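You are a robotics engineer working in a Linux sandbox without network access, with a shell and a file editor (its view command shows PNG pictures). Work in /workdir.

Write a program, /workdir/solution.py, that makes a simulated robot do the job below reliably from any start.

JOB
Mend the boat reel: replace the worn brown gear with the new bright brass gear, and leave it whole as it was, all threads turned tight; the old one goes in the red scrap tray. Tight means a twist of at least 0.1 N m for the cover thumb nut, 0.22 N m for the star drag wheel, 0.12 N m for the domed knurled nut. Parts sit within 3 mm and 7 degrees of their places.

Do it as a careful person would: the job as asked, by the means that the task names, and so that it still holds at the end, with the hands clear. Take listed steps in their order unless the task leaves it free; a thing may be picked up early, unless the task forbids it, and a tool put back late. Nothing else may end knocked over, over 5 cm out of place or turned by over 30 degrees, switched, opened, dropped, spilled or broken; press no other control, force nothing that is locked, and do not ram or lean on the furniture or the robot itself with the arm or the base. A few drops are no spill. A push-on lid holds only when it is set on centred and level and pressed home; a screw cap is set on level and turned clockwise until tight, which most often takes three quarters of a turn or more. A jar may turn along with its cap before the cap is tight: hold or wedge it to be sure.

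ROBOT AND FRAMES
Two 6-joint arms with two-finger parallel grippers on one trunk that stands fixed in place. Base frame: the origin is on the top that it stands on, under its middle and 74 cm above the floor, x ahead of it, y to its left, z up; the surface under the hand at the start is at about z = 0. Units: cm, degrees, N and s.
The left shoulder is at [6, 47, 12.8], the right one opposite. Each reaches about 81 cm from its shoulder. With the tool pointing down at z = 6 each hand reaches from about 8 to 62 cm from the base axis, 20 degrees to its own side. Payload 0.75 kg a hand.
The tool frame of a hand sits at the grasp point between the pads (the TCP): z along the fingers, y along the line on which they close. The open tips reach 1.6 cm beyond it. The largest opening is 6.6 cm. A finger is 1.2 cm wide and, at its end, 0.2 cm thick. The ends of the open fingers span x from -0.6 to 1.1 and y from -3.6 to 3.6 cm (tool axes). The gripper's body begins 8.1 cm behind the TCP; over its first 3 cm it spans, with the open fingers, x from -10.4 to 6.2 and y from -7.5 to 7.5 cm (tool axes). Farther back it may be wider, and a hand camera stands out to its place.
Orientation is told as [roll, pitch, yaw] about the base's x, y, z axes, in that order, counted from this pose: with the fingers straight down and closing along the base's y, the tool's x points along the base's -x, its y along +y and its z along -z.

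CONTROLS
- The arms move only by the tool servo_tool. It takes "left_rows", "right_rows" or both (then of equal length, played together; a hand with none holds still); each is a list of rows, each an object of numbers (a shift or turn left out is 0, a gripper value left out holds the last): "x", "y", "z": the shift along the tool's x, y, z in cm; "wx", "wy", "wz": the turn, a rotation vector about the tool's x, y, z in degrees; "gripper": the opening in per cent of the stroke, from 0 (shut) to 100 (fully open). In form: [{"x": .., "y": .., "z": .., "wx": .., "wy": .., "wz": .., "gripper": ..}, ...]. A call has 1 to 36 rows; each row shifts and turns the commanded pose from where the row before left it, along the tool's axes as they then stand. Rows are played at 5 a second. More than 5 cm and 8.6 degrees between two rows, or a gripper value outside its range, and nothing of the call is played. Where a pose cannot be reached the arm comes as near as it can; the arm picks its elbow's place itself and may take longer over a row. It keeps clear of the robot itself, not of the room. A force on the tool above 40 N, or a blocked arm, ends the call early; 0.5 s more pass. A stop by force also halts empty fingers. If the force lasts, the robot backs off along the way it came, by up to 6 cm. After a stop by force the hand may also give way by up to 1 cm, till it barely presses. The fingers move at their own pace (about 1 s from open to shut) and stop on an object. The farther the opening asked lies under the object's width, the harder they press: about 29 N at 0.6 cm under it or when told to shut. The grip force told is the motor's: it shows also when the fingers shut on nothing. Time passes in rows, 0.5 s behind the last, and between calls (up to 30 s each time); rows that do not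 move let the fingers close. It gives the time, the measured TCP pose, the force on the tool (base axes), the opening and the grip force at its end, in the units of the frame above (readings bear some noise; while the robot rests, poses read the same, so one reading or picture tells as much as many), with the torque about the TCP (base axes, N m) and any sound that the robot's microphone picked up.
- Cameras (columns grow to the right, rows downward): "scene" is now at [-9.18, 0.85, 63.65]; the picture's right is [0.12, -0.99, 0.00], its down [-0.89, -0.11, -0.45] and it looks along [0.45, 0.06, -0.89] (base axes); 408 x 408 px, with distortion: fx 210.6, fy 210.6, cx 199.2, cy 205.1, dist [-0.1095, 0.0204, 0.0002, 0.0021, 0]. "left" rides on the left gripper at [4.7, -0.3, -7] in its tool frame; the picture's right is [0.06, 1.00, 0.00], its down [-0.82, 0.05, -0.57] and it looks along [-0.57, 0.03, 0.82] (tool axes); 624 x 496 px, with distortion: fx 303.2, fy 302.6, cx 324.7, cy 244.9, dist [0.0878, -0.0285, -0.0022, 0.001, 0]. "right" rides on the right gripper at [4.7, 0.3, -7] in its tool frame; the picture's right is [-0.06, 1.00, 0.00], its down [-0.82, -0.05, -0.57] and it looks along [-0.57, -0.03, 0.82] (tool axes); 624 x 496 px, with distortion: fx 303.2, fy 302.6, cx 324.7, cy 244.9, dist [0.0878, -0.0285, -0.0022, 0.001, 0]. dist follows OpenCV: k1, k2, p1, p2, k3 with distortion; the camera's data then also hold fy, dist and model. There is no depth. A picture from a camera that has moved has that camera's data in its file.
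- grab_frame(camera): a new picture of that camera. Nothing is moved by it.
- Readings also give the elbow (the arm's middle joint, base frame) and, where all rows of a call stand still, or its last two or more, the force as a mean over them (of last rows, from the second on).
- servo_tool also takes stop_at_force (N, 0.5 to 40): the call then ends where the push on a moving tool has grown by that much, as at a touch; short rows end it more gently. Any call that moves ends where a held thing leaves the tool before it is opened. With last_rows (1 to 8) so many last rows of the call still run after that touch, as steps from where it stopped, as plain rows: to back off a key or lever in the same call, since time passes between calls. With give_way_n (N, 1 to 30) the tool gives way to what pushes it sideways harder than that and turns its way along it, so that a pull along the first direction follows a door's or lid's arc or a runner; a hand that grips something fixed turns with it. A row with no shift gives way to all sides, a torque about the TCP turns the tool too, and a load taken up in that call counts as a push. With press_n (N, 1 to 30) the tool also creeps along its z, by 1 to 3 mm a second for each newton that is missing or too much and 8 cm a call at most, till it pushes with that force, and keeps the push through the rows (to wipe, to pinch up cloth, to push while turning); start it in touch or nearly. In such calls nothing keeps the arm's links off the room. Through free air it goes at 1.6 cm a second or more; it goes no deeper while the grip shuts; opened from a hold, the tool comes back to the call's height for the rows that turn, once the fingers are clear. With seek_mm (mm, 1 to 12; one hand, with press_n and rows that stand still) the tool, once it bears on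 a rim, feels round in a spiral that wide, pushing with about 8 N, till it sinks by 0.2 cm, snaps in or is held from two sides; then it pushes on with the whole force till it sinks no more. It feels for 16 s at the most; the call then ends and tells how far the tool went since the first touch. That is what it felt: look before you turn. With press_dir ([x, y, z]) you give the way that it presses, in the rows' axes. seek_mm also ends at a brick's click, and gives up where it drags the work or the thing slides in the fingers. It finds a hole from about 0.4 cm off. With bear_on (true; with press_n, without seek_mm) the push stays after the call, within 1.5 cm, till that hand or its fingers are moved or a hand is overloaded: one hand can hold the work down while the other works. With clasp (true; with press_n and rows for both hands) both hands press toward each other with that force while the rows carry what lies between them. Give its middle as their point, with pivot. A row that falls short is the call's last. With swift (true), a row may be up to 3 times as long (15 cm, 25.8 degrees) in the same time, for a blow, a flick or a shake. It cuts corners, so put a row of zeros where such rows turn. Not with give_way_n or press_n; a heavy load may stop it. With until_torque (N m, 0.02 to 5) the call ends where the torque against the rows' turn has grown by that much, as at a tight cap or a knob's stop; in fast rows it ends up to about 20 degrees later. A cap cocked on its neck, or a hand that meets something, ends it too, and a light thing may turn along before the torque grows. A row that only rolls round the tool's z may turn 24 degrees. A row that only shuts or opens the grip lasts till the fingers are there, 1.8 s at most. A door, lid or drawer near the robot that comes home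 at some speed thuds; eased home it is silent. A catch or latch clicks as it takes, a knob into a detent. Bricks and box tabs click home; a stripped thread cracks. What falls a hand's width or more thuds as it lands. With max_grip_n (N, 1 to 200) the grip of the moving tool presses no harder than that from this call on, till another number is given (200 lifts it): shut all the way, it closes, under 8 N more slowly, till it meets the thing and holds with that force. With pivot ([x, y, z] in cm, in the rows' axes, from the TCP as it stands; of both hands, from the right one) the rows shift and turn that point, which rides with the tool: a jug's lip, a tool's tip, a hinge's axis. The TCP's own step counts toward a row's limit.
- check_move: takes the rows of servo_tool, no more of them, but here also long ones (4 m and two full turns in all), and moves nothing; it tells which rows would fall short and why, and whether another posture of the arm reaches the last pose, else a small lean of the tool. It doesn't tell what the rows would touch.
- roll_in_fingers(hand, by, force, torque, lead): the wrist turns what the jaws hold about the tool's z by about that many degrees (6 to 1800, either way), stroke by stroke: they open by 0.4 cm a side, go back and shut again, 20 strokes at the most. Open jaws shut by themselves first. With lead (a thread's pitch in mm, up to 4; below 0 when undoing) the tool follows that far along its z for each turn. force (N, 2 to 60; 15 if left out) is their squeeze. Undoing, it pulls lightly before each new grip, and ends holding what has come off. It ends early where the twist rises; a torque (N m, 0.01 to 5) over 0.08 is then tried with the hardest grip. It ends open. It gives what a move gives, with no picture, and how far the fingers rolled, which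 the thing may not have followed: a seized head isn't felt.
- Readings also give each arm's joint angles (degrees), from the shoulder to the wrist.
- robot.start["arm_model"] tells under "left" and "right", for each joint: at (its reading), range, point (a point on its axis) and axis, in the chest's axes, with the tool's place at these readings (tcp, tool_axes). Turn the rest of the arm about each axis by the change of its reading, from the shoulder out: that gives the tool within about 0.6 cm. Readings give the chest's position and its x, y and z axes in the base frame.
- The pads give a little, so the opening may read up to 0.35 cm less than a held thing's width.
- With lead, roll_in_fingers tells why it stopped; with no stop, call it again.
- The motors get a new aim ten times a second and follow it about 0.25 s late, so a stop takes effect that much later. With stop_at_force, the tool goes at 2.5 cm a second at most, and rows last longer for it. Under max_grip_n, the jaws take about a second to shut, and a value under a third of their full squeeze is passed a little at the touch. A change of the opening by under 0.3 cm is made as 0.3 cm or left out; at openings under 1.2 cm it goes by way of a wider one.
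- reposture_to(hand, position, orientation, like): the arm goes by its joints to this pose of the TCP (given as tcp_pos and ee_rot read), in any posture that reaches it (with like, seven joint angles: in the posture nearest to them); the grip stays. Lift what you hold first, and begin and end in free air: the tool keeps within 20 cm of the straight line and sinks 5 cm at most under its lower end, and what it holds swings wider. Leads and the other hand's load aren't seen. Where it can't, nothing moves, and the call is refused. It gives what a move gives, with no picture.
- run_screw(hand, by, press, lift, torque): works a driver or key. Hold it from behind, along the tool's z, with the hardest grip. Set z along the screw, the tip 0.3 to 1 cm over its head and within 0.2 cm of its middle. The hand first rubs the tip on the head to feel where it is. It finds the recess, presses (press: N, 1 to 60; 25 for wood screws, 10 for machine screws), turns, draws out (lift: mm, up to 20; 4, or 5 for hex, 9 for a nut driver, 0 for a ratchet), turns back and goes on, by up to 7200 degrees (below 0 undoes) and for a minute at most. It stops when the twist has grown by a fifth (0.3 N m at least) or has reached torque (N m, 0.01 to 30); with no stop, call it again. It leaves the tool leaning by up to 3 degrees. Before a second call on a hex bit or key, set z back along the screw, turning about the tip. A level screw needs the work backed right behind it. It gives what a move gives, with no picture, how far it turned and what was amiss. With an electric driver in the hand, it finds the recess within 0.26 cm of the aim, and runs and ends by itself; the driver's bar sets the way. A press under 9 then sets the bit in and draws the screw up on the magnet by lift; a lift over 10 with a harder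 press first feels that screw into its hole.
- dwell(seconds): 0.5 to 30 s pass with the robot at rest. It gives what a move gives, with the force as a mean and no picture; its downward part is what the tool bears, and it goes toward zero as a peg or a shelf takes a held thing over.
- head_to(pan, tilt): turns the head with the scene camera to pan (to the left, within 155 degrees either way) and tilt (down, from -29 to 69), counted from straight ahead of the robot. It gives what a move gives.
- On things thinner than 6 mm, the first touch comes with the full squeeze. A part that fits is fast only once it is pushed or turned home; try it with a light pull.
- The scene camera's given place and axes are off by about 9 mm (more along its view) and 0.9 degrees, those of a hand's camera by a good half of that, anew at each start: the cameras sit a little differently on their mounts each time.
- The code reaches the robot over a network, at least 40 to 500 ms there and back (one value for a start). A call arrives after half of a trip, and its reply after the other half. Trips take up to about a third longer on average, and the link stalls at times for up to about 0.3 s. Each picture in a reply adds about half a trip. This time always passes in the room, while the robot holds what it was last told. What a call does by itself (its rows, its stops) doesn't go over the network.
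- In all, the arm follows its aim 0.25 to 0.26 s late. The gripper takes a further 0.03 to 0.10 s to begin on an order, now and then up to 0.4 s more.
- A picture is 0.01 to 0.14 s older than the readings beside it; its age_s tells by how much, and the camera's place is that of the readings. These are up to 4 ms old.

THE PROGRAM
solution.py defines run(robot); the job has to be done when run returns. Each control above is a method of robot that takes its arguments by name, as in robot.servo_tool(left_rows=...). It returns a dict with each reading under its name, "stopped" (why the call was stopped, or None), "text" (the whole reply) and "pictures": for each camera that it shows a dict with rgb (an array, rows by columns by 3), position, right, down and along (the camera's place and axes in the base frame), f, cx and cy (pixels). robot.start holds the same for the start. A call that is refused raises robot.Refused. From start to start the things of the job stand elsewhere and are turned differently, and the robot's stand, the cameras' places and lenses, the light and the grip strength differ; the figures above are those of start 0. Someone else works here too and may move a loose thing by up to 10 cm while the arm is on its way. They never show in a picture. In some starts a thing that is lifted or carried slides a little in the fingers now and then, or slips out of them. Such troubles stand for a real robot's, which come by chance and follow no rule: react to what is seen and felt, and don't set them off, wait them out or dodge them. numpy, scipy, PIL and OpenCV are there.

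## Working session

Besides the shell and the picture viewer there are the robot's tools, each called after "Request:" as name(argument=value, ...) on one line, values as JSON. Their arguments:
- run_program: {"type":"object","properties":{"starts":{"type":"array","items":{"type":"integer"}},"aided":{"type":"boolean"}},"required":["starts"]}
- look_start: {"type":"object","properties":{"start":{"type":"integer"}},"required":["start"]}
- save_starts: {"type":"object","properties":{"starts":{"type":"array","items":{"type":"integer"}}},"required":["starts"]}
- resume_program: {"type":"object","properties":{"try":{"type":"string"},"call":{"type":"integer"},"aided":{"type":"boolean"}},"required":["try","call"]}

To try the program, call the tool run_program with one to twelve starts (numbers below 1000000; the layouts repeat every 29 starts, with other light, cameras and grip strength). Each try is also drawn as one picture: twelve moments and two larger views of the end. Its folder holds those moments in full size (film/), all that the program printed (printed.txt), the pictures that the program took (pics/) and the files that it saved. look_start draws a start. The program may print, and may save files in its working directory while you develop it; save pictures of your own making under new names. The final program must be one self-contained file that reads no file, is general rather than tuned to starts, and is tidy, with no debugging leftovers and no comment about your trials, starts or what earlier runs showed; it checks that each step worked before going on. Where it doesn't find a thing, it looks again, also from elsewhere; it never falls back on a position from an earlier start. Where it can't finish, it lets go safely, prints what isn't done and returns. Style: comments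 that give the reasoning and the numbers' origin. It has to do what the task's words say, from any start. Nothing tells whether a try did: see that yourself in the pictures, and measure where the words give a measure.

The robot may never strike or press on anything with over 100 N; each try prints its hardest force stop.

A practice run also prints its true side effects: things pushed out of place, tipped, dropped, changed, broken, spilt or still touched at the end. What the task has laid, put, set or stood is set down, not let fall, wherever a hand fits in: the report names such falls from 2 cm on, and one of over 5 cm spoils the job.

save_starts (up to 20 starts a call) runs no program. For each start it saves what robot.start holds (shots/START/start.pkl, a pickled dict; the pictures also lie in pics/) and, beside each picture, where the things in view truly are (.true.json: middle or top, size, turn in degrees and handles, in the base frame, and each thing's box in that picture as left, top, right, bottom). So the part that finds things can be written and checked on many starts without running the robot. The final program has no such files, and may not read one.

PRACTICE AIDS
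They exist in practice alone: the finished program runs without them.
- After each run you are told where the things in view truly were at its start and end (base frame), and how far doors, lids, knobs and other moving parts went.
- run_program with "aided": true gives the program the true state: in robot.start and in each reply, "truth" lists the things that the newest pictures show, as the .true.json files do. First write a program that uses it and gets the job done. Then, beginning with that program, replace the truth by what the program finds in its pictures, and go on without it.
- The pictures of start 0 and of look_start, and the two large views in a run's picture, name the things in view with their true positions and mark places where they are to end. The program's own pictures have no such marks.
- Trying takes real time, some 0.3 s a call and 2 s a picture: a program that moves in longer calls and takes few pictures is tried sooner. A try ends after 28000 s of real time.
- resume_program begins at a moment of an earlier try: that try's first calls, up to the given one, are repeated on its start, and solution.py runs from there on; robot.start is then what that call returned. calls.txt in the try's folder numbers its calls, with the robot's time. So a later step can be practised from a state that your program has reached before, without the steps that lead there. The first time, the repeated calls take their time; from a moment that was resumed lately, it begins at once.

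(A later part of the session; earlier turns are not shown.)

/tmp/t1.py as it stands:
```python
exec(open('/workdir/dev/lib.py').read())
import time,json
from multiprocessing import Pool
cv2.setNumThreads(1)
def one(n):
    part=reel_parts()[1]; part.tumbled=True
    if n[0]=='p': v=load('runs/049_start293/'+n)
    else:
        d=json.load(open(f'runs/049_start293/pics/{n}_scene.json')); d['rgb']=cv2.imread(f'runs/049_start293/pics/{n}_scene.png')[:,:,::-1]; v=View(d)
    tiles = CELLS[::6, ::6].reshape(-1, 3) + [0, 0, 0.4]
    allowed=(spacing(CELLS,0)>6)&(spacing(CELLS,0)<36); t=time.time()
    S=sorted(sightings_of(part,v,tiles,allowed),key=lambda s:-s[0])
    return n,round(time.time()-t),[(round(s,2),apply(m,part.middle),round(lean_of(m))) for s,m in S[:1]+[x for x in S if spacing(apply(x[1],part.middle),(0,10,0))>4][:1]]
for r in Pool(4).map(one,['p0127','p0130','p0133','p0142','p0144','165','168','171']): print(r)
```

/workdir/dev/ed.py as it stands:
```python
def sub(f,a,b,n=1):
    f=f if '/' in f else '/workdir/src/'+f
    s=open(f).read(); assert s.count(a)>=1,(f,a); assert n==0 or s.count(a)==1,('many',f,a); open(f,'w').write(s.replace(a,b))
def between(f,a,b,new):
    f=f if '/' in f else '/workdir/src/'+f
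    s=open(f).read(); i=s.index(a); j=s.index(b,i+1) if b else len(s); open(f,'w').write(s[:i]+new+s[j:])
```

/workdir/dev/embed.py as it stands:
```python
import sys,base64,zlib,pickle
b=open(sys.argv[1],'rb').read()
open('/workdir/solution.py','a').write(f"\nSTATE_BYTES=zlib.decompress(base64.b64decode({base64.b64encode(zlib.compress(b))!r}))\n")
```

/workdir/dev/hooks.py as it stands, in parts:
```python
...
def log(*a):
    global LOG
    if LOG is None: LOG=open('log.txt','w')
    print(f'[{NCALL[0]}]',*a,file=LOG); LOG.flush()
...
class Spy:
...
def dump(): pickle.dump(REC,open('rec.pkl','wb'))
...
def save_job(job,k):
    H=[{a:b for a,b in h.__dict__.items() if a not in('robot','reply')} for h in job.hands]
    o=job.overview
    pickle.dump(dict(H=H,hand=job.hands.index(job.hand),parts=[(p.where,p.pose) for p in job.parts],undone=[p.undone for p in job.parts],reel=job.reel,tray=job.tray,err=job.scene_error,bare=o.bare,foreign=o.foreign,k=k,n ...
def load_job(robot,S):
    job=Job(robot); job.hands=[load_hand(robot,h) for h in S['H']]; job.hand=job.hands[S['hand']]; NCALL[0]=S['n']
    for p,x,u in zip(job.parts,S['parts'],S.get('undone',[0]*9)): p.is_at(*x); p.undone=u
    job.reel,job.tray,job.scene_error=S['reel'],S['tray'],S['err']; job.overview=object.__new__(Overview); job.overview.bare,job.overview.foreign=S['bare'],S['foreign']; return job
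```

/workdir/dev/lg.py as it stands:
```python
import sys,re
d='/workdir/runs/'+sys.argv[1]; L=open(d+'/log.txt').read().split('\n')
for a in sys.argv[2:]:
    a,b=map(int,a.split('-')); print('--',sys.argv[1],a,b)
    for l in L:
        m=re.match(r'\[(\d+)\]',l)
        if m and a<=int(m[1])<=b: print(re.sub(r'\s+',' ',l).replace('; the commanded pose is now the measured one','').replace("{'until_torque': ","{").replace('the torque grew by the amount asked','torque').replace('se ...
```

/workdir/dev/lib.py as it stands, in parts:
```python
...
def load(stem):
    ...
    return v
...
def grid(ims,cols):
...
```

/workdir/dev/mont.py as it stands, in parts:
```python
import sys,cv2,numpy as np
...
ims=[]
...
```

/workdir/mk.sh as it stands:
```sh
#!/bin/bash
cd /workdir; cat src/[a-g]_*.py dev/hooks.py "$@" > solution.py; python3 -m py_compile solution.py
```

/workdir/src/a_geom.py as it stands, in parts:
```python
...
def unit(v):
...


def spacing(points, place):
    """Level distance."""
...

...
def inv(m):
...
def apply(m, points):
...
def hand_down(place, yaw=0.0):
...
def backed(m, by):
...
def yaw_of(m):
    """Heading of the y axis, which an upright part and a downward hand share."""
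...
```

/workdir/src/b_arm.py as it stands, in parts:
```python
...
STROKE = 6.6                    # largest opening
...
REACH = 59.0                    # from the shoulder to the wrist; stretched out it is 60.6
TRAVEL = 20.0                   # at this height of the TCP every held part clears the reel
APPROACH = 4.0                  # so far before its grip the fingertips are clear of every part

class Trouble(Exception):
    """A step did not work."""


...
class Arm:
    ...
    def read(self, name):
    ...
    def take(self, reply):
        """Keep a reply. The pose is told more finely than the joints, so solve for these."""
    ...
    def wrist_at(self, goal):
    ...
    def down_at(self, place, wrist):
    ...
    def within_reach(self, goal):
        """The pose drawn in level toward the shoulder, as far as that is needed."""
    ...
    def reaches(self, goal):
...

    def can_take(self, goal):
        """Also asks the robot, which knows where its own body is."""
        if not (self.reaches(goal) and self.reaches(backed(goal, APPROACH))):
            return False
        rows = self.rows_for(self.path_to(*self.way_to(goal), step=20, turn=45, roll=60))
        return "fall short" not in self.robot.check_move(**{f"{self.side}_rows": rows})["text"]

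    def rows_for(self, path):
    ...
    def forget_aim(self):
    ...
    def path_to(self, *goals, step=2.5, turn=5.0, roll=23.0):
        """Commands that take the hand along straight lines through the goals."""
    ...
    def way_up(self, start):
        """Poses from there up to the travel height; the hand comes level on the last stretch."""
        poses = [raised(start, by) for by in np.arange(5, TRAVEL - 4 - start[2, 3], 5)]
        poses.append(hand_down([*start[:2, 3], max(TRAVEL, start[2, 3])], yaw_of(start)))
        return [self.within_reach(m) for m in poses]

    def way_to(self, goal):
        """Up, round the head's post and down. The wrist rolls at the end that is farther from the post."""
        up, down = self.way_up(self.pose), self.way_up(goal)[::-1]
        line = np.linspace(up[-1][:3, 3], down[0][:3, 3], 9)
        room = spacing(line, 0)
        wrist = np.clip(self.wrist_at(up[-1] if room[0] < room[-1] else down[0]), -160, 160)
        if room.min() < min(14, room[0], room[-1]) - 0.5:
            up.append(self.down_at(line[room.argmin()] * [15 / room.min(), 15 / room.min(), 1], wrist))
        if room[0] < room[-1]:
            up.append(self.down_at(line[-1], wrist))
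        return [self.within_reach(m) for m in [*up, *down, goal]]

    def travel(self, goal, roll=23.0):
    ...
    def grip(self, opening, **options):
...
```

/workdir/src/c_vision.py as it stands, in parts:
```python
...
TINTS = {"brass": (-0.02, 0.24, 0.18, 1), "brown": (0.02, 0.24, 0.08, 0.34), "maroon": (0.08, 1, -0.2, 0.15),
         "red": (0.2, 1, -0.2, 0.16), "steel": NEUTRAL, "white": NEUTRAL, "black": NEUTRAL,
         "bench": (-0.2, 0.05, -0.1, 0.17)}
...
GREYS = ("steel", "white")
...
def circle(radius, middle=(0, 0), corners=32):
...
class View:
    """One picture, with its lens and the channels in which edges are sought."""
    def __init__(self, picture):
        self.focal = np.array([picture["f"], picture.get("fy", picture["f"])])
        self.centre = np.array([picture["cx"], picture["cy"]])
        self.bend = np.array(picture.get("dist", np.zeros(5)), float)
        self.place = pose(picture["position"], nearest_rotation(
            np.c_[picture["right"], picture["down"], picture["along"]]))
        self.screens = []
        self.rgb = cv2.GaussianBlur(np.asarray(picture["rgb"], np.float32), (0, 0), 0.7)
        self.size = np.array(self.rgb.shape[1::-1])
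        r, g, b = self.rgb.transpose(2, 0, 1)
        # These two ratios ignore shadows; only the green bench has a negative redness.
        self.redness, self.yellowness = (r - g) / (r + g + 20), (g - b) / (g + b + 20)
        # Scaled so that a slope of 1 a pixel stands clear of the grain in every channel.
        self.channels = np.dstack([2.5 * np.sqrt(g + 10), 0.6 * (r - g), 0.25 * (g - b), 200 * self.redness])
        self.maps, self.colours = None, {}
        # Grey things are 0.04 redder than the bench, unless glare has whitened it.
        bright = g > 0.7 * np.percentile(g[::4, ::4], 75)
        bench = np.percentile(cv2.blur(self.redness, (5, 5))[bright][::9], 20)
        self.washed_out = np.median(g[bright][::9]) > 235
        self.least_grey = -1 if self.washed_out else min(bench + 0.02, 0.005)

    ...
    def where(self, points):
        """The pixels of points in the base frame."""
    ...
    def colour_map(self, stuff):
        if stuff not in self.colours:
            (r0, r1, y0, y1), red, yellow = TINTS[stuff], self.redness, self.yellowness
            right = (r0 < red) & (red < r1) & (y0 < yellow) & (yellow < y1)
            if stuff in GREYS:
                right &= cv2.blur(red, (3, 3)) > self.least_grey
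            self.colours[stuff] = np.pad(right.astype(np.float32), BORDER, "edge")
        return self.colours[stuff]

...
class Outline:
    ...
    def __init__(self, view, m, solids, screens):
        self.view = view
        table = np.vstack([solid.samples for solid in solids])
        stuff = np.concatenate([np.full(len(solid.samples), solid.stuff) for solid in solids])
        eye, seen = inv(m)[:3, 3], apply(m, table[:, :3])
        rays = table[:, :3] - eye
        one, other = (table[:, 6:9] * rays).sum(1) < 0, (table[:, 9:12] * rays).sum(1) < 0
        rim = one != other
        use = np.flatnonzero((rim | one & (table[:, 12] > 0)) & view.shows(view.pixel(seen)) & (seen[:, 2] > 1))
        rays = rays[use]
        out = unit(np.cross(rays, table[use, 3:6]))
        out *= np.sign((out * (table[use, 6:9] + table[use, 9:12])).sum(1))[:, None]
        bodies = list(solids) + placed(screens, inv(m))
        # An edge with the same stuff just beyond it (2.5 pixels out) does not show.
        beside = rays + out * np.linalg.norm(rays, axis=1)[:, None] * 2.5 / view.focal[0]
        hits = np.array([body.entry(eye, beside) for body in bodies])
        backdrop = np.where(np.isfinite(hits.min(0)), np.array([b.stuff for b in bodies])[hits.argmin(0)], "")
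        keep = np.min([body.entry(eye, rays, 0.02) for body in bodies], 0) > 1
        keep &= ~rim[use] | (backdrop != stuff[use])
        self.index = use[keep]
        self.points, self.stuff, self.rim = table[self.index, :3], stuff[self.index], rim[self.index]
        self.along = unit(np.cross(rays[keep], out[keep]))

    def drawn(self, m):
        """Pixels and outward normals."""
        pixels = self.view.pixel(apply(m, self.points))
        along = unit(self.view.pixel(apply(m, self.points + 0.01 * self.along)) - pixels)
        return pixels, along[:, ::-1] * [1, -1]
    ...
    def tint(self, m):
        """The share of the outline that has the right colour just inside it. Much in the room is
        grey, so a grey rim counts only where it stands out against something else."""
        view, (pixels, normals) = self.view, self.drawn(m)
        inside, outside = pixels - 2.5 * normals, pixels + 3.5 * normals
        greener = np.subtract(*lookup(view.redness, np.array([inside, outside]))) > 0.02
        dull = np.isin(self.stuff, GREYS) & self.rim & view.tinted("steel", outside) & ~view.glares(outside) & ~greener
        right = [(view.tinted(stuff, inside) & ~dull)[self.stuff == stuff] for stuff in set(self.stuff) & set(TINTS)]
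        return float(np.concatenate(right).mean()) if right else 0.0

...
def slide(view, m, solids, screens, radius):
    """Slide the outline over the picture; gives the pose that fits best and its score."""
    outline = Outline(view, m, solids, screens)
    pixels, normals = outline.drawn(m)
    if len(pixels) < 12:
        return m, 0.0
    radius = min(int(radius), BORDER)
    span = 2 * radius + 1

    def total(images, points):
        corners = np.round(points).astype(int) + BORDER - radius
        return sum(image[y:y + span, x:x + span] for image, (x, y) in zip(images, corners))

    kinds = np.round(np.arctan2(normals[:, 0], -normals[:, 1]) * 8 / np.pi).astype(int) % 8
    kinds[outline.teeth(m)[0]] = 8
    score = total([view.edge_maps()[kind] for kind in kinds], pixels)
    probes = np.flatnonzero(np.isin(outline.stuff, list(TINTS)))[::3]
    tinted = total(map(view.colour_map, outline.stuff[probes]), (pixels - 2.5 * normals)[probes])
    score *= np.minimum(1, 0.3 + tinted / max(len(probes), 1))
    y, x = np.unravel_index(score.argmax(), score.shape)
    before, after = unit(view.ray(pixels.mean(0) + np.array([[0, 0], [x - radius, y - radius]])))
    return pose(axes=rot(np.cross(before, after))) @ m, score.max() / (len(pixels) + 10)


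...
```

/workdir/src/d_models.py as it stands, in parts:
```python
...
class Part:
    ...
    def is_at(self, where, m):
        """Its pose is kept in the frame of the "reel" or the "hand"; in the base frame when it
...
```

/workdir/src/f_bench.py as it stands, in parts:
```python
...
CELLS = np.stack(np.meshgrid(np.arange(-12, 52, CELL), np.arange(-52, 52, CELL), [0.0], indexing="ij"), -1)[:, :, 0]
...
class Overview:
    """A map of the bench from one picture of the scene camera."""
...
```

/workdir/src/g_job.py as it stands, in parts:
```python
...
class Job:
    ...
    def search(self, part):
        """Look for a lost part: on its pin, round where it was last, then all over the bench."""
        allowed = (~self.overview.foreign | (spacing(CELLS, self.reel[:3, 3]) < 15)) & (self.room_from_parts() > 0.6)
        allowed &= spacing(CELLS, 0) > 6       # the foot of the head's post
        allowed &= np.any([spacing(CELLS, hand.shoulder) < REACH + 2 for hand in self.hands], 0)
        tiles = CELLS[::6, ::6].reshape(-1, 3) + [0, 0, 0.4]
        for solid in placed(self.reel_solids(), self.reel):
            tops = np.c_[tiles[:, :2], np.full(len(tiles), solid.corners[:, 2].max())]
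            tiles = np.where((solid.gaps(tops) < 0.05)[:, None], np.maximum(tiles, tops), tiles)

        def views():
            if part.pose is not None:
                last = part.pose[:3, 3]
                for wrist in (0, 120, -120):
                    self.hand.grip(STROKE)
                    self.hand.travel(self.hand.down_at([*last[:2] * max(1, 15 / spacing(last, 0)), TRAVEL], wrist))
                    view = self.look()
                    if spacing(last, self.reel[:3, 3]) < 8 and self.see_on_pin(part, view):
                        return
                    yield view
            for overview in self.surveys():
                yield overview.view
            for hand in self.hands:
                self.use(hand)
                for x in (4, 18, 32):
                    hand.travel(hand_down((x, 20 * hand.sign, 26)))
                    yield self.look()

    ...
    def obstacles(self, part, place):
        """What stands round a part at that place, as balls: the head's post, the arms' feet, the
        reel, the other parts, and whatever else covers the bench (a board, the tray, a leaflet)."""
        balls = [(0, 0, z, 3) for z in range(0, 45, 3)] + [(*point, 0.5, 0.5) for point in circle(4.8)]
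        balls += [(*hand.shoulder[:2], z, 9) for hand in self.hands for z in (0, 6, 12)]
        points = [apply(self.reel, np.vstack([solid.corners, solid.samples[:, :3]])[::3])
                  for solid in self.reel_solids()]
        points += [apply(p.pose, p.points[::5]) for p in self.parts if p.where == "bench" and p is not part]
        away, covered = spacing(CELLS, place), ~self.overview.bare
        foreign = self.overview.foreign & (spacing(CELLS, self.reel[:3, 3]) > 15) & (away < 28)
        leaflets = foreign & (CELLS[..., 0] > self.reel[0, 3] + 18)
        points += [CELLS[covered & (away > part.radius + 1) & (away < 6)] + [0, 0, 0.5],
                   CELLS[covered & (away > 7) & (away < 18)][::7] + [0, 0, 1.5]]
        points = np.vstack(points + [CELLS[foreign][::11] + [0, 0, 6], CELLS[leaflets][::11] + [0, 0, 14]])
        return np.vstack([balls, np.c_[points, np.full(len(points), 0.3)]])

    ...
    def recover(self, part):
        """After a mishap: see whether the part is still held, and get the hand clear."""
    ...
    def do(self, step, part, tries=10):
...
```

View /workdir/m.png

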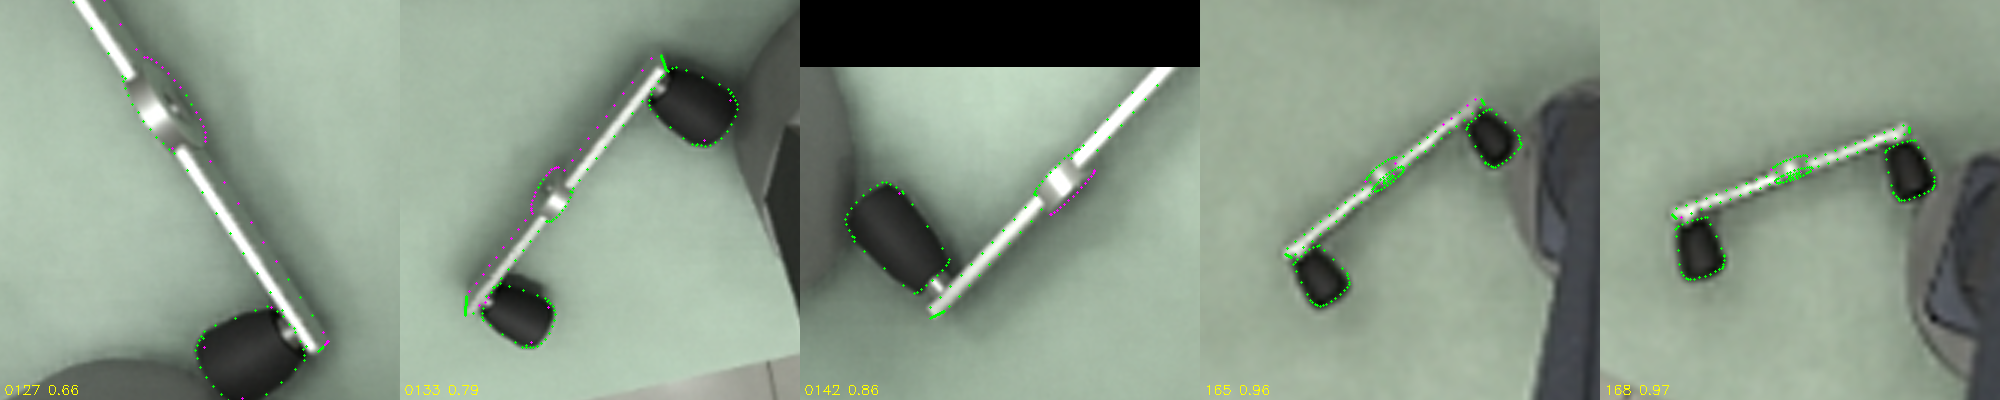

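```bash
cd /workdir && cat dev/t_shots.py | head -30; (time python3 dev/t_locate.py '049_start2*' '045_start30*') 2>&1 | tail -40 > /tmp/before.txt; python3 - <<'E'
exec(open('dev/ed.py').read())
sub('c_vision.py','''        bright = g > 0.7 * np.percentile(g[::4, ::4], 75)
''','''        self.light = g / np.percentile(g[::4, ::4], 75)
        bright = self.light > 0.7
''')
sub('c_vision.py','''            self.colours[stuff] = np.pad(''','''            if stuff == "black":
                right &= self.light < 0.5
            self.colours[stuff] = np.pad(''')
sub('c_vision.py','''        self.along = unit(np.cross(rays[keep], out[keep]))
''','''        self.along = unit(np.cross(rays[keep], out[keep]))
        # Steel mirrors the bench, so its colour is checked only where there is little else to go by.
        tinted = np.isin(self.stuff, list(TINTS))
        telling = tinted & ~np.isin(self.stuff, GREYS)
        self.probes = np.flatnonzero(telling if telling.sum() > 20 else tinted)
''')
sub('c_vision.py','''for stuff in set(self.stuff) & set(TINTS)]''','''for stuff in set(self.stuff[self.probes])]''')
sub('c_vision.py','''    probes = np.flatnonzero(np.isin(outline.stuff, list(TINTS)))[::3]
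''','''    probes = outline.probes[::3]
''')
E
python3 dev/t_locate.py '049_start2*' '045_start30*' 2>&1 | tail -40 > /tmp/after.txt; cat /tmp/before.txt; echo; cat /tmp/after.txt
```

```text
exec(open('/workdir/dev/lib.py').read())
import json
from multiprocessing import Pool
cv2.setNumThreads(1)
def one(s):
    S=pickle.load(open(f'shots/{s}/start.pkl','rb')); v=View(S['pictures']['scene']); o=Overview(v); P=reel_parts(); new=P[-1]
    T=json.load(open(glob.glob(f'shots/{s}/**/*scene*.true.json',recursive=True)[0])); T=T if isinstance(T,list) else T['things']
    g=lambda k:next((np.array(t['centre']) for t in T if k in t['name'] and 'centre' in t),np.full(3,99.))
    sol=FRAME+[x for p in P[:-1] for x in placed(p.solids,p.pose)]; r=o.reel(sol)
    if r is None: return f'{s}: no reel'
    allowed=(~o.foreign|(spacing(CELLS,r[:3,3])<15))&(spacing(CELLS,0)>6); v.screens=placed(sol,inv(v.place)@r)
    F=sorted(sightings_of(new,v,CELLS[::6,::6].reshape(-1,3)+[0,0,.4],allowed),key=lambda t:-t[0]); ok=[f[0] for f in F if spacing(f[1][:3,3],g('bright'))<3.5]; bad=[f[0] for f in F if spacing(f[1][:3,3],g('bright'))>=3.5]
    return f"{s}: reel {spacing(r[:3,3],g('domed')):.1f} y{yaw_of(r):.0f} gear {max(ok,default=0):.2f}/{max(bad,default=0):.2f}{'' if g('bright')[0]<99 else ' hidden'}"
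print(' | '.join(Pool(2).map(one,range(31))))
domed nut 20 q [0.84 0.96] tint [0.95 1.  ] ev [0.49 0.56] t 0.2
handle 19 q [0.72 0.86] tint [0.97 0.98] ev [0.56 0.69] t 0.1
star drag wheel 19 q [0.63 0.77] tint [0.98 0.99] ev [0.47 0.62] t 0.1
spacer sleeve 19 q [0.84 0.9 ] tint [0.97 1.  ] ev [0.6  0.66] t 0.1
far thumb nut 23 q [0.7  0.81] tint [0.7  0.75] ev [0.58 0.64] t 0.1
near thumb nut 21 q [0.72 0.8 ] tint [0.71 0.75] ev [0.59 0.63] t 0.1
cover 21 q [0.78 0.84] tint [0.74 0.86] ev [0.71 0.77] t 0.1
worn gear 16 q [0.74 0.78] tint [0.67 0.8 ] ev [0.77 0.81] t 0.3
new gear 20 q [0.65 0.82] tint [1. 1.] ev [0.48 0.65] t 0.3
045_start300 p0816 far thumb FALSE q0.90 t0.89 e0.69 d0.0 L90/-1
045_start300 p0819 far thumb FALSE q0.49 t0.48 e0.41 d2.8 L90/-1
045_start300 p0837 far thumb FALSE q0.58 t0.87 e0.57 d0.0 L90/-1
045_start300 p0840 far thumb FALSE q0.62 t0.75 e0.58 d0.0 L90/-1
045_start300 p0865 far thumb FALSE q0.81 t0.89 e0.56 d0.0 L90/-1
045_start300 p0922 far thumb FALSE q0.61 t0.40 e0.33 d1.0 L90/-1
045_start300 p0940 far thumb FALSE q0.56 t0.50 e0.41 d0.5 L90/-1
045_start300 p0987 far thumb FALSE q0.60 t0.63 e0.45 d0.0 L93/-1
045_start300 p0991 far thumb FALSE q0.66 t0.90 e0.48 d4.0 L161/-1

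real	0m16.530s
user	0m29.186s
sys	0m3.217s

domed nut 20 q [0.84 0.96] tint [0.95 1.  ] ev [0.49 0.56] t 0.2
handle 19 q [0.72 0.86] tint [0.96 1.  ] ev [0.56 0.69] t 0.1
star drag wheel 19 q [0.63 0.77] tint [0.98 0.99] ev [0.47 0.62] t 0.1
spacer sleeve 19 q [0.84 0.9 ] tint [0.97 1.  ] ev [0.6  0.66] t 0.1
far thumb nut 23 q [0.7  0.81] tint [0.7  0.75] ev [0.58 0.64] t 0.1
near thumb nut 21 q [0.72 0.8 ] tint [0.71 0.75] ev [0.59 0.63] t 0.1
cover 21 q [0.79 0.84] tint [0.71 0.84] ev [0.71 0.77] t 0.1
worn gear 16 q [0.74 0.78] tint [0.67 0.8 ] ev [0.77 0.81] t 0.3
new gear 20 q [0.65 0.82] tint [1. 1.] ev [0.48 0.65] t 0.3
049_start293 p0177 handle FALSE q0.63 t0.11 e0.21 d3.1 L78/-1
045_start300 p0816 far thumb FALSE q0.90 t0.89 e0.69 d0.0 L90/-1
045_start300 p0819 far thumb FALSE q0.49 t0.48 e0.41 d2.8 L90/-1
045_start300 p0837 far thumb FALSE q0.58 t0.87 e0.57 d0.0 L90/-1
045_start300 p0840 far thumb FALSE q0.62 t0.75 e0.58 d0.0 L90/-1
045_start300 p0865 far thumb FALSE q0.81 t0.89 e0.56 d0.0 L90/-1
045_start300 p0922 far thumb FALSE q0.61 t0.40 e0.33 d1.0 L90/-1
045_start300 p0940 far thumb FALSE q0.56 t0.50 e0.41 d0.5 L90/-1
045_start300 p0987 far thumb FALSE q0.60 t0.63 e0.45 d0.0 L93/-1
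045_start300 p0991 far thumb FALSE q0.66 t0.90 e0.48 d4.0 L161/-1
```

```bash
cd /workdir && sed -i 's/Pool(4)/Pool(2)/' /tmp/t1.py && python3 /tmp/t1.py
```

```text
('p0127', 25, [(np.float64(0.5), array([-0.71, 10.51,  1.45]), 90), (np.float64(0.38), array([-10.65,   0.81,   1.45]), 90)])
('p0130', 13, [(np.float64(0.22), array([32.82, -7.36,  1.45]), 90), (np.float64(0.22), array([32.82, -7.36,  1.45]), 90)])
('p0133', 13, [(np.float64(0.62), array([-0.34, 10.35,  1.45]), 90), (np.float64(0.38), array([-5.4 , -5.75,  1.45]), 90)])
('p0142', 15, [(np.float64(0.75), array([-0.62, 10.61,  1.45]), 90), (np.float64(0.41), array([ 2.26, -5.35,  1.45]), 90)])
('p0144', 13, [(np.float64(0.29), array([28.68, -3.17,  1.45]), 90), (np.float64(0.29), array([28.68, -3.17,  1.45]), 90)])
('165', 49, [(np.float64(0.72), array([-0.  , 11.  ,  1.45]), 90), (np.float64(0.64), array([-9.75,  3.37,  1.45]), 90)])
('168', 47, [(np.float64(0.75), array([-0.25, 10.9 ,  1.45]), 90), (np.float64(0.59), array([-9.62, -5.6 ,  1.45]), 90)])
('171', 46, [(np.float64(0.72), array([-0.08, 10.75,  1.45]), 90), (np.float64(0.58), array([-9.3 ,  6.25,  1.45]), 90)])
```

```bash
cd /workdir && python3 dev/t_shots.py; cat > /tmp/t3.py <<'E'
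exec(open('/workdir/dev/lib.py').read())
out=[]
for s in range(0,31):
    S=pickle.load(open(f'shots/{s}/start.pkl','rb')); v=View(S['pictures']['scene']); o=Overview(v)
    col=o.bare[:,(abs(CELLS[0,:,1])>10)&(abs(CELLS[0,:,1])<25)].mean(1)
    out.append(CELLS[np.argmax(col>.5),0,0])
print(np.array(out))
E
python3 /tmp/t3.py; grep -n CHECKPOINT runs/049_start293/log.txt; sed -n 120,126p runs/049_start293/calls.txt | cut -c1-150
```

```text
0: reel 1.8 y1 gear 0.72/0.36 | 1: reel 0.4 y0 gear 0.70/0.49 | 2: reel 0.5 y1 gear 0.71/0.51 | 3: reel 0.4 y-0 gear 0.65/0.44 | 4: reel 2.1 y-0 gear 0.63/0.45 | 5: reel 1.0 y0 gear 0.71/0.46 | 6: reel 0.8 y0 gear 0.69/0.40 | 7: reel 0.5 y-0 gear 0.67/0.38 | 8: reel 1.1 y-1 gear 0.68/0.41 | 9: reel 2.0 y-1 gear 0.67/0.40 | 10: reel 1.0 y0 gear 0.69/0.35 | 11: reel 1.0 y0 gear 0.71/0.56 | 12: reel 1.7 y0 gear 0.68/0.48 | 13: reel 1.4 y0 gear 0.69/0.43 | 14: reel 2.7 y1 gear 0.57/0.47 | 15: reel 2.1 y-1 gear 0.58/0.45 | 16: reel 1.1 y-2 gear 0.65/0.41 | 17: reel 1.4 y0 gear 0.62/0.47 | 18: reel 0.8 y0 gear 0.68/0.43 | 19: reel 0.9 y-1 gear 0.68/0.37 | 20: reel 2.3 y-0 gear 0.64/0.42 | 21: reel 0.9 y-0 gear 0.63/0.44 | 22: reel 0.7 y-0 gear 0.66/0.38 | 23: reel 1.5 y0 gear 0.67/0.38 | 24: reel 0.5 y-0 gear 0.67/0.46 | 25: reel 1.6 y-0 gear 0.64/0.43 | 26: reel 1.3 y-0 gear 0.60/0.44 | 27: reel 0.2 y-0 gear 0.71/0.45 | 28: reel 0.7 y-0 gear 0.68/0.38 | 29: reel 2.7 y-0 gear 0.71/0.42 | 30: reel 1.0 y-0 gear 0.70/0.48
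[ -8.5  -5.5  -6.  -10.   -3.   -5.5 -12.  -11.   -9.5  -4.   -9.5  -5.   -4.5  -8.   -3.5  -8.5  -4.   -4.   -5.  -10.   -9.   -4.5  -5.   -9.5  -6.   -9.   -4.5  -5.5 -10.5  -8.   -4.5]
7:[23] CHECKPOINT 0 t 34.5
26:[101] CHECKPOINT 1 t 157.0
120 181.8 s servo_tool
121 182.7 s servo_tool
122 183.3 s check_move
123 186.0 s servo_tool
124 187.8 s servo_tool
125 189.6 s servo_tool
126 191.9 s servo_tool
```

```bash
cd /workdir && python3 - <<'E'
exec(open('dev/ed.py').read())
sub('g_job.py','''        allowed &= np.any([spacing(CELLS, hand.shoulder) < REACH + 2''','''        allowed &= self.overview.bare.mean(1).cumsum()[:, None] > 0.5       # the bench's rear edge
        allowed &= np.any([spacing(CELLS, hand.shoulder) < REACH + 2''')
sub('g_job.py','''                for wrist in (0, 120, -120):
                    self.hand.grip(STROKE)
                    self.hand.travel(self.hand.down_at([*last[:2] * max(1, 15 / spacing(last, 0)), TRAVEL], wrist))
''','''                above = [*last[:2] * max(1, 15 / spacing(last, 0)), TRAVEL]     # clear of the head's post
                for goal in filter(self.hand.can_go, [self.hand.down_at(above, wrist) for wrist in (0, 120, -120)]):
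                    self.hand.grip(STROKE)
                    self.hand.travel(goal)
''')
sub('b_arm.py','''    def can_take(self, goal):
        """Also asks the robot, which knows where its own body is."""
        if not (self.reaches(goal) and self.reaches(backed(goal, APPROACH))):
            return False
        rows = self.rows_for(self.path_to(*self.way_to(goal), step=20, turn=45, roll=60))
        return "fall short" not in self.robot.check_move(**{f"{self.side}_rows": rows})["text"]
''','''    def can_go(self, goal):
        """Asks the robot, which knows where its own body is."""
        rows = self.rows_for(self.path_to(*self.way_to(goal), step=20, turn=45, roll=60))
        return "fall short" not in self.robot.check_move(**{f"{self.side}_rows": rows})["text"]

    def can_take(self, goal):
        return self.reaches(goal) and self.reaches(backed(goal, APPROACH)) and self.can_go(goal)
''')
E
cat > dev/t_handle.py <<'E'
def run(robot):
    robot=Spy(robot); S=pickle.loads(STATE_BYTES); job=load_job(robot,S); NCALL[0]=123
    h=job.hand; h.take(robot.start); h.forget_aim(); part=job.stack[1]
    try:
        part.is_at('hand',inv(part.grips[0])); job.recover(part)
        job.do(job.remove,part)
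        save_job(job,2)
    except Exception as t: import traceback; log(traceback.format_exc()); print(t)
    dump()
E
./mk.sh dev/t_handle.py && python3 dev/embed.py runs/049_start293/state_1.pkl
```

```text
(no output)
```

Request:
resume_program(try="049_start293", call=123, aided=true)

```text
start 293: the program ran to its end; ended at 3247 s after 480 calls; force stops 0; side effects: none; picture: runs/050_start293/film.png
truly, at the start (base frame, cm): bright brass gear middle [20.4, -16.9, 1.6], turned -31.0 degrees; gear case cover middle [22.0, 1.0, 9.9], turned -90.0 degrees; twin knob handle middle [22.0, -0.3, 15.6], turned -90.0 degrees; cover thumb nut middle [24.1, 3.8, 11.3], turned -90.0 degrees; cover thumb nut middle [19.9, 3.8, 11.3], turned -90.0 degrees; star drag wheel middle [22.0, -0.5, 13.2], turned -90.0 degrees; domed knurled nut middle [22.0, -0.3, 15.3], turned -90.0 degrees; red scrap tray top [21.3, 18.0, 0.4], turned -90.0 degrees; yellow parts board middle [22.9, -22.3, 0.9], turned -91.0 degrees; red scrap tray middle [21.3, 18.0, 1.1], turned -90.0 degrees; leaflet middle [53.4, 1.3, 13.3], turned -92.0 degrees; surf reel spool middle [30.8, 38.8, 3.0], turned -90.0 degrees; clutch hood middle [20.3, 38.5, 1.7], turned -90.0 degrees; white parts board middle [27.2, 45.0, 0.8], turned -90.0 degrees; roller clutch middle [19.8, 46.2, 1.6], turned -90.0 degrees
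truly, at the end (base frame, cm): bright brass gear middle [20.4, -16.9, 1.6], turned -31.0 degrees; gear case cover middle [22.0, 1.0, 9.9], turned -90.0 degrees; twin knob handle middle [-0.3, 10.3, 1.0], turned -50.0 degrees; cover thumb nut middle [24.1, 3.8, 11.3], turned -90.0 degrees; cover thumb nut middle [19.9, 3.8, 11.3], turned -90.0 degrees; star drag wheel middle [22.0, -0.5, 13.2], turned -90.0 degrees; domed knurled nut middle [11.9, 14.0, 0.8], turned -49.0 degrees; red scrap tray top [21.3, 18.0, 0.4], turned -90.0 degrees; surf reel spool middle [30.8, 38.8, 3.0], turned -90.0 degrees; yellow parts board middle [22.9, -22.3, 0.9], turned -91.0 degrees; surf reel rotor middle [30.6, 50.5, 3.7], turned -90.0 degrees; clutch hood middle [20.3, 38.5, 1.7], turned -90.0 degrees; white parts board middle [27.2, 45.0, 0.8], turned -90.0 degrees; roller clutch middle [19.8, 46.2, 1.6], turned -90.0 degrees; pinion bearing middle [19.8, 52.8, 1.6], turned -90.0 degrees; leaflet middle [53.4, 1.3, 13.3], turned -92.0 degrees
there is no room for the hand at the handle
```

```bash
cd /workdir && python3 dev/lg.py 050_start293 105-900 | cut -c1-190 | head -90
```

```text
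-- 050_start293 105 900
[128] search handle p0128 [(0.59, array([ 1.04, 11.82, 1.45]), 90)] TRUE [-0.3, 10.3, 1.0] y-50 t87
[132] search handle p0132 [(0.59, array([ 1.04, 11.82, 1.45]), 90)] TRUE [-0.3, 10.3, 1.0] y-50 t87
[136] search handle p0136 [(0.59, array([ 1.04, 11.82, 1.45]), 90)] TRUE [-0.3, 10.3, 1.0] y-50 t87
[139] search handle scene [(0.73, array([ 0.58, 11.33, 1.45]), 90)] TRUE [-0.3, 10.3, 1.0] y-50 t87
[141] >> check_move {} left hand would fall short: row 5, 6, 7 (row 5: the arm would meet the robot's body; short
[142] easiest 10.6 0 60
[144] onbench p0144 handle 0.53 [-0.36 10.48 0.94] lean 80 TRUE [-0.3, 10.3, 1.0] y-50 t87
[145] easiest 9.6 35 -33
[146] >> {} left hand out of reach, approached as far as the arm can: row 10 (row 10: the arm would meet the robot's body; short by 0.0 cm and 21.0 degrees)
[146] TROUBLE the left arm was stopped on its way (out of reach)
[152] search handle p0152 [(0.58, array([-10.44, 4.7 , 1.45]), 90)] TRUE [-0.3, 10.3, 1.0] y-50 t87
[156] search handle p0156 [(0.58, array([-10.44, 4.7 , 1.45]), 90)] TRUE [-0.3, 10.3, 1.0] y-50 t87
[160] search handle p0160 [(0.58, array([-10.44, 4.7 , 1.45]), 90)] TRUE [-0.3, 10.3, 1.0] y-50 t87
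[163] search handle scene [(0.62, array([-10.19, 4.7 , 1.45]), 90)] TRUE [-0.3, 10.3, 1.0] y-50 t87
[165] search handle scene [(0.74, array([-0.04, 11.62, 1.45]), 90)] TRUE [-0.3, 10.3, 1.0] y-50 t87
[167] easiest 7.6 0 60
[169] onbench p0169 handle 0.59 [-0.32 10.48 0.7 ] lean 82 TRUE [-0.3, 10.3, 1.0] y-50 t87
[170] easiest 10.5 37 -33
[171] >> {} left hand out of reach, approached as far as the arm can: row 8 (row 8: the arm would meet the robot's body; short by 0.0 cm and 20.0 degrees)
[171] TROUBLE the left arm was stopped on its way (out of reach)
[177] search handle p0177 [(0.62, array([-10.19, 4.7 , 1.45]), 90)] TRUE [-0.3, 10.3, 1.0] y-50 t87
[181] search handle p0181 [(0.62, array([-10.19, 4.7 , 1.45]), 90)] TRUE [-0.3, 10.3, 1.0] y-50 t87
[185] search handle p0185 [(0.62, array([-10.19, 4.7 , 1.45]), 90)] TRUE [-0.3, 10.3, 1.0] y-50 t87
[188] search handle scene [(0.63, array([-10.44, 4.7 , 1.45]), 90)] TRUE [-0.3, 10.3, 1.0] y-50 t87
[190] >> check_move {} left hand would fall short: row 7, 8, 9 (row 7: the arm would meet the robot's body; short
[191] >> check_move {} left hand would fall short: row 5, 6, 7 (row 5: the arm would meet the robot's body; short
[192] >> check_move {} left hand would fall short: row 7, 8, 9 (row 7: the arm would meet the robot's body; short
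[193] >> check_move {} left hand would fall short: row 8, 9, 10 (row 8: the arm would meet the robot's body; shor
[194] >> check_move {} left hand would fall short: row 6, 7, 8 (row 6: the arm would meet the robot's body; short
[195] >> check_move {} left hand would fall short: row 7, 8 (row 7: the arm would meet the robot's body; short by
[196] >> check_move {} left hand would fall short: row 5, 6 (row 5: the arm would meet the robot's body; short by
[197] >> check_move {} left hand would fall short: row 7, 8 (row 7: the arm would meet the robot's body; short by
[198] >> check_move {} left hand would fall short: row 6, 7, 8 (row 6: the arm would meet the robot's body; short
[199] >> check_move {} left hand would fall short: row 8, 9 (row 8: the arm would meet the robot's body; short by
[200] >> check_move {} left hand would fall short: row 6, 7 (row 6: the arm would meet the robot's body; short by
[201] >> check_move {} left hand would fall short: row 7, 8 (row 7: the arm would meet the robot's body; short by
[202] >> check_move {} left hand would fall short: row 5, 6 (row 5: the arm would meet the robot's body; short by
[203] >> check_move {} left hand would fall short: row 7, 8 (row 7: the arm would meet the robot's body; short by
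[204] >> check_move {} left hand would fall short: row 8, 9 (row 8: the arm would meet the robot's body; short by
[205] >> check_move {} left hand would fall short: row 6, 7 (row 6: the arm would meet the robot's body; short by
[206] >> check_move {} left hand would fall short: row 7, 8 (row 7: the arm would meet the robot's body; short by
[207] >> check_move {} left hand would fall short: row 5, 6 (row 5: the arm would meet the robot's body; short by
[208] >> check_move {} left hand would fall short: row 7, 8 (row 7: the arm would meet the robot's body; short by
[209] >> check_move {} left hand would fall short: row 8, 9 (row 8: the arm would meet the robot's body; short by
[210] >> check_move {} left hand would fall short: row 6, 7 (row 6: the arm would meet the robot's body; short by
[211] >> check_move {} left hand would fall short: row 6, 7 (row 6: the arm would meet the robot's body; short by
[212] >> check_move {} left hand would fall short: row 6, 7 (row 6: the arm would meet the robot's body; short by
[213] >> check_move {} left hand would fall short: row 6, 7 (row 6: the arm would meet the robot's body; short by
[214] >> check_move {} left hand would fall short: row 4, 5, 6, 7 (row 4: the arm would meet the robot's body; sh
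[215] >> check_move {} left hand would fall short: row 4, 5, 6 (row 4: the arm would meet the robot's body; short
[216] >> check_move {} left hand would fall short: row 4, 5, 6 (row 4: the arm would meet the robot's body; short
[217] >> check_move {} left hand would fall short: row 4, 5, 6 (row 4: the arm would meet the robot's body; short
[218] >> check_move {} left hand would fall short: row 7, 8, 9 (row 7: the arm would meet the robot's body; short
[219] >> check_move {} left hand would fall short: row 7, 8 (row 7: the arm would meet the robot's body; short by
[220] >> check_move {} left hand would fall short: row 7, 8 (row 7: the arm would meet the robot's body; short by
[221] >> check_move {} left hand would fall short: row 7, 8 (row 7: the arm would meet the robot's body; short by
[221] TROUBLE there is no room for the hand at the handle
[227] search handle p0227 [(0.54, array([-8.29, 4.43, 1.45]), 90)] TRUE [-0.3, 10.3, 1.0] y-50 t87
[228] >> check_move {} left hand would fall short: row 2, 3, 4, 5 (row 2: the arm would meet the robot's body; sh
[232] search handle p0232 [(0.54, array([-8.29, 4.43, 1.45]), 90)] TRUE [-0.3, 10.3, 1.0] y-50 t87
[235] search handle scene [(0.6, array([-10.58, -4.27, 1.45]), 90)] TRUE [-0.3, 10.3, 1.0] y-50 t87
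[237] search handle scene [(0.6, array([-10.58, -4.27, 1.45]), 90)] TRUE [-0.3, 10.3, 1.0] y-50 t87
[239] search handle scene [(0.6, array([-10.58, -4.27, 1.45]), 90)] TRUE [-0.3, 10.3, 1.0] y-50 t87
[241] search handle p0241 [(0.6, array([-10.58, -4.27, 1.45]), 90)] TRUE [-0.3, 10.3, 1.0] y-50 t87
[243] search handle p0243 [(0.6, array([-10.58, -4.27, 1.45]), 90)] TRUE [-0.3, 10.3, 1.0] y-50 t87
[245] search handle p0245 [(0.6, array([-10.58, -4.27, 1.45]), 90)] TRUE [-0.3, 10.3, 1.0] y-50 t87
[255] cam right 0.9893617021276596 [ 5.67 0.2 -7.27 -26.55 -28.82 89.59]
[257] calib p0257 0.9 [ 1.14 -0.18 0. -0.84 -1.42 0.15] [ 0. 0.08 0.03 1.58 -0.44 0.01] [22.17 -0.12 -0.43]
[259] calib p0259 0.92 [-0.27 -0.14 -0.1 -0.29 -0.06 -0.08] [-0. -0.88 1.24 1.67 -0.84 0.97] [21.67 -0.52 0.47]
[261] calib p0261 0.91 [ 0.01 0.06 0.19 0.02 -0.03 0.15] [-0. -0.35 0.63 1.69 -0.75 1.01] [21.74 -0.26 0.57]
[263] calib p0263 0.88 [ 0.08 0.23 -0.09 0.17 0.12 0.07] [-0. -0.45 0.76 1.66 -0.77 1.02] [21.75 -0.27 0.59]
[265] calib p0265 0.9 [-0.02 -0.1 0.05 0.01 0.01 -0. ] [-0. -0.46 0.8 1.67 -0.82 1.02] [21.74 -0.29 0.59]
[267] search handle p0267 [(0.6, array([-10.58, -4.27, 1.45]), 90)] TRUE [-0.3, 10.3, 1.0] y-50 t87
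[269] search handle p0269 [(0.6, array([-10.58, -4.27, 1.45]), 90)] TRUE [-0.3, 10.3, 1.0] y-50 t87
[271] search handle p0271 [(0.6, array([-10.58, -4.27, 1.45]), 90)] TRUE [-0.3, 10.3, 1.0] y-50 t87
[273] >> check_move {} right hand would fall short: row 7, 8, 9 (row 7: the arm would meet the robot's body; shor
[274] >> check_move {} right hand would fall short: row 6, 7, 8 (row 6: the arm would meet the robot's body; shor
[275] >> check_move {} right hand would fall short: row 4, 5, 6 (row 4: the arm would meet the robot's body; shor
[276] >> check_move {} right hand would fall short: row 5, 6, 7 (row 5: the arm would meet the robot's body; shor
[277] >> check_move {} right hand would fall short: row 7, 8, 9 (row 7: the arm would meet the robot's body; shor
[278] >> check_move {} right hand would fall short: row 7, 8 (row 7: the arm would meet the robot's body; short b
[279] >> check_move {} right hand would fall short: row 6, 7 (row 6: the arm would meet the robot's body; short b
[280] >> check_move {} right hand would fall short: row 4, 5 (row 4: the arm would meet the robot's body; short b
[281] >> check_move {} right hand would fall short: row 5, 6 (row 5: the arm would meet the robot's body; short b
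[282] >> check_move {} right hand would fall short: row 7, 8 (row 7: the arm would meet the robot's body; short b
[283] >> check_move {} right hand would fall short: row 6, 7, 8 (row 6: the arm would meet the robot's body; shor
[284] >> check_move {} right hand would fall short: row 7, 8 (row 7: the arm would meet the robot's body; short b
[285] >> check_move {} right hand would fall short: row 6, 7 (row 6: the arm would meet the robot's body; short b
[286] >> check_move {} right hand would fall short: row 4, 5 (row 4: the arm would meet the robot's body; short b
```

```bash
cd /workdir && ls runs/050_start293/film | head -20; python3 dev/mont.py m.png 3 0.8 $(ls runs/050_start293/film/* | sed -n '2p;13,14p') runs/050_start293/p0144.png runs/050_start293/p0132.png runs/049_start293/p0340.png
```

```text
00_0s.png
01_73s.png
02_257s.png
03_565s.png
04_944s.png
05_1231s.png
06_1726s.png
07_2096s.png
08_2401s.png
09_2583s.png
10_2976s.png
11_3247s.png
```

View /workdir/m.png

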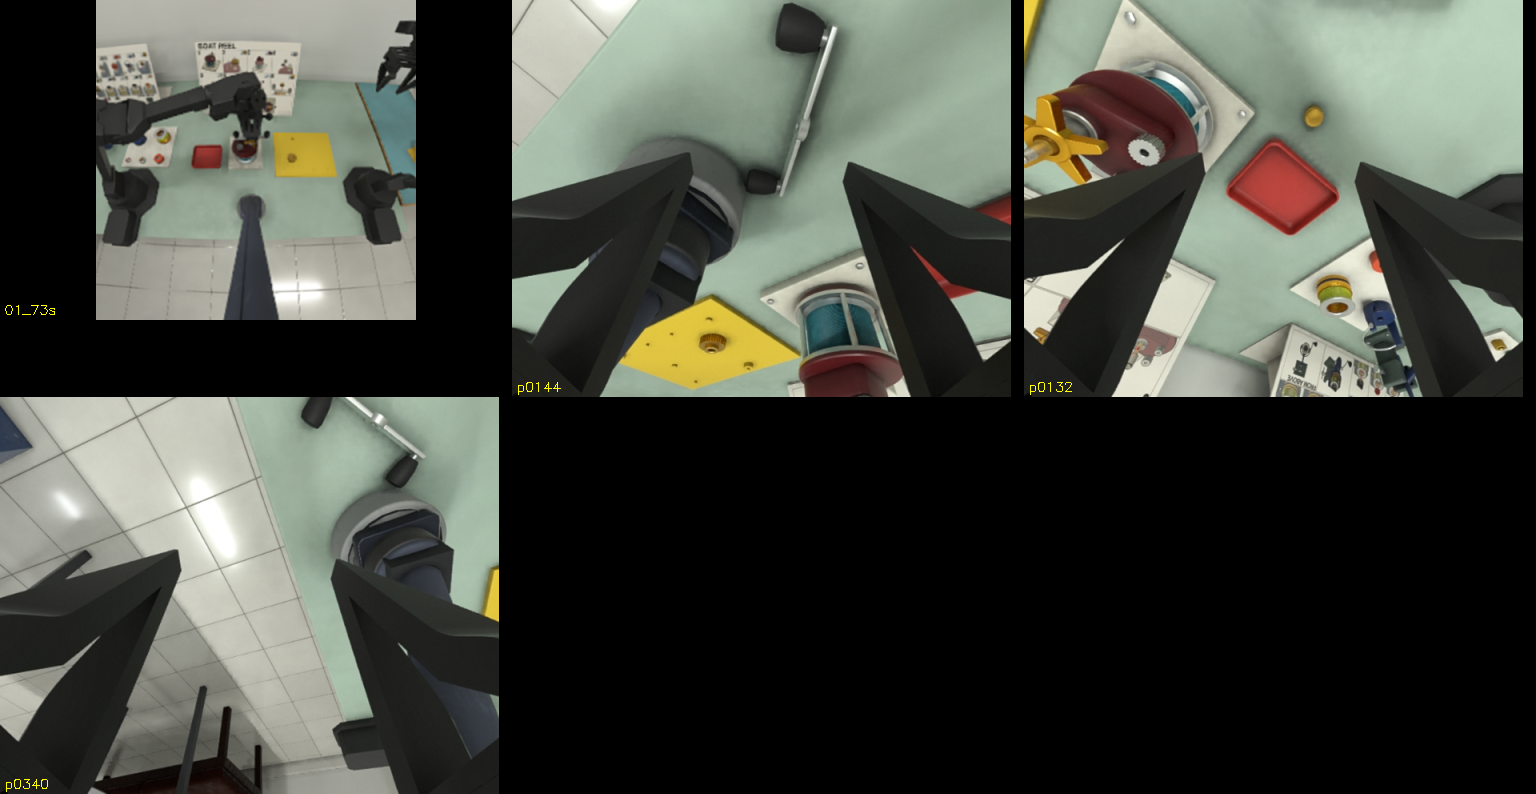

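```bash
cd /workdir && python3 - <<'E'
exec(open('dev/ed.py').read())
sub('b_arm.py','''

class Trouble(Exception):''','''POST = np.array([-0.3, 0, 1])   # the head's post rises from the origin and leans back


def off_post(place):
    """Pushed out so far that at the travel height the hand can turn all round there."""
    away = (place - (TRAVEL + 7) * POST) * [1, 1, 0]
    return place + unit(away) * max(17.5 - np.linalg.norm(away), 0)


class Trouble(Exception):''')
sub('b_arm.py','''poses.append(hand_down([*start[:2, 3], max(TRAVEL, start[2, 3])], yaw_of(start)))''','''poses.append(hand_down(off_post(np.r_[start[:2, 3], max(TRAVEL, start[2, 3])]), yaw_of(start)))''')
between('b_arm.py','''        """Up, round the head's post and down.''','''        return [self.within_reach(m) for m in [*up''','''        """Up, round the head's post and down."""
        up, down = self.way_up(self.pose), self.way_up(goal)[::-1]
        worst = max(np.linspace(up[-1][:3, 3], down[0][:3, 3], 9), key=lambda place: spacing(place, off_post(place)))
        if spacing(worst, off_post(worst)) > 1:
            up.append(self.down_at(off_post(worst), np.clip(self.wrist_at(down[0]), -160, 160)))
''')
sub('b_arm.py','step=20, turn=45, roll=60','step=20, turn=30, roll=45')
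sub('g_job.py','''                above = [*last[:2] * max(1, 15 / spacing(last, 0)), TRAVEL]     # clear of the head's post
''','''                above = off_post(np.r_[last[:2], TRAVEL])
''')
sub('g_job.py','''        allowed &= spacing(CELLS, 0) > 6       # the foot of the head's post
''','''        allowed &= np.hypot(np.maximum(CELLS[..., 0], 0), CELLS[..., 1]) > 6     # under the head's post
''')
sub('g_job.py','''[(0, 0, z, 3) for z in range(0, 45, 3)] + [(*point, 0.5, 0.5) for point in circle(4.8)]''','''[(*POST * z, 3) for z in range(0, 45, 3)] + [(*point, 1.5, 1.5) for point in circle(3.8)]''')
E
sed -n 10,26p src/b_arm.py
cat > /tmp/t4.py <<'E'
exec(open('/workdir/dev/lib.py').read())
import json
ims=[]
for n in ['050_start293/p0144','049_start293/p0340','049_start293/p0127','168']:
    if '/' in n: v=load('runs/'+n)
    else:
        d=json.load(open(f'runs/049_start293/pics/{n}_scene.json')); d['rgb']=cv2.imread(f'runs/049_start293/pics/{n}_scene.png')[:,:,::-1]; v=View(d); v.raw=d['rgb']; v.name=n
    im=np.zeros((496,624,3),np.uint8); im[:v.raw.shape[0],:v.raw.shape[1]]=v.raw[...,::-1]
    for z,r in [(0,5.3),(3,5.3)]+[(z,3) for z in range(6,54,6)]:
        P=np.c_[circle(r,(POST*z)[:2]*(z>3)),np.full(32,z)]
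        if (apply(inv(v.place),P)[:,2]>2).all(): cv2.polylines(im,[v.where(P).astype(np.int32)],True,(0,255,255))
    ims.append(im)
cv2.imwrite('m.png',grid(ims,2))
E
python3 /tmp/t4.py
```

```text
# small steps to and fro; the lower figures, so that a correction never overshoots).
DEAD_BAND = np.radians([0.3, 1.7, 0.4, 0.25, 0.1, 0.1])
HAND = 20.0                     # from the wrist to the TCP
REACH = 59.0                    # from the shoulder to the wrist; stretched out it is 60.6
TRAVEL = 20.0                   # at this height of the TCP every held part clears the reel
APPROACH = 4.0                  # so far before its grip the fingertips are clear of every part
POST = np.array([-0.3, 0, 1])   # the head's post rises from the origin and leans back


def off_post(place):
    """Pushed out so far that at the travel height the hand can turn all round there."""
    away = (place - (TRAVEL + 7) * POST) * [1, 1, 0]
    return place + unit(away) * max(17.5 - np.linalg.norm(away), 0)


class Trouble(Exception):
    """A step did not work."""
```

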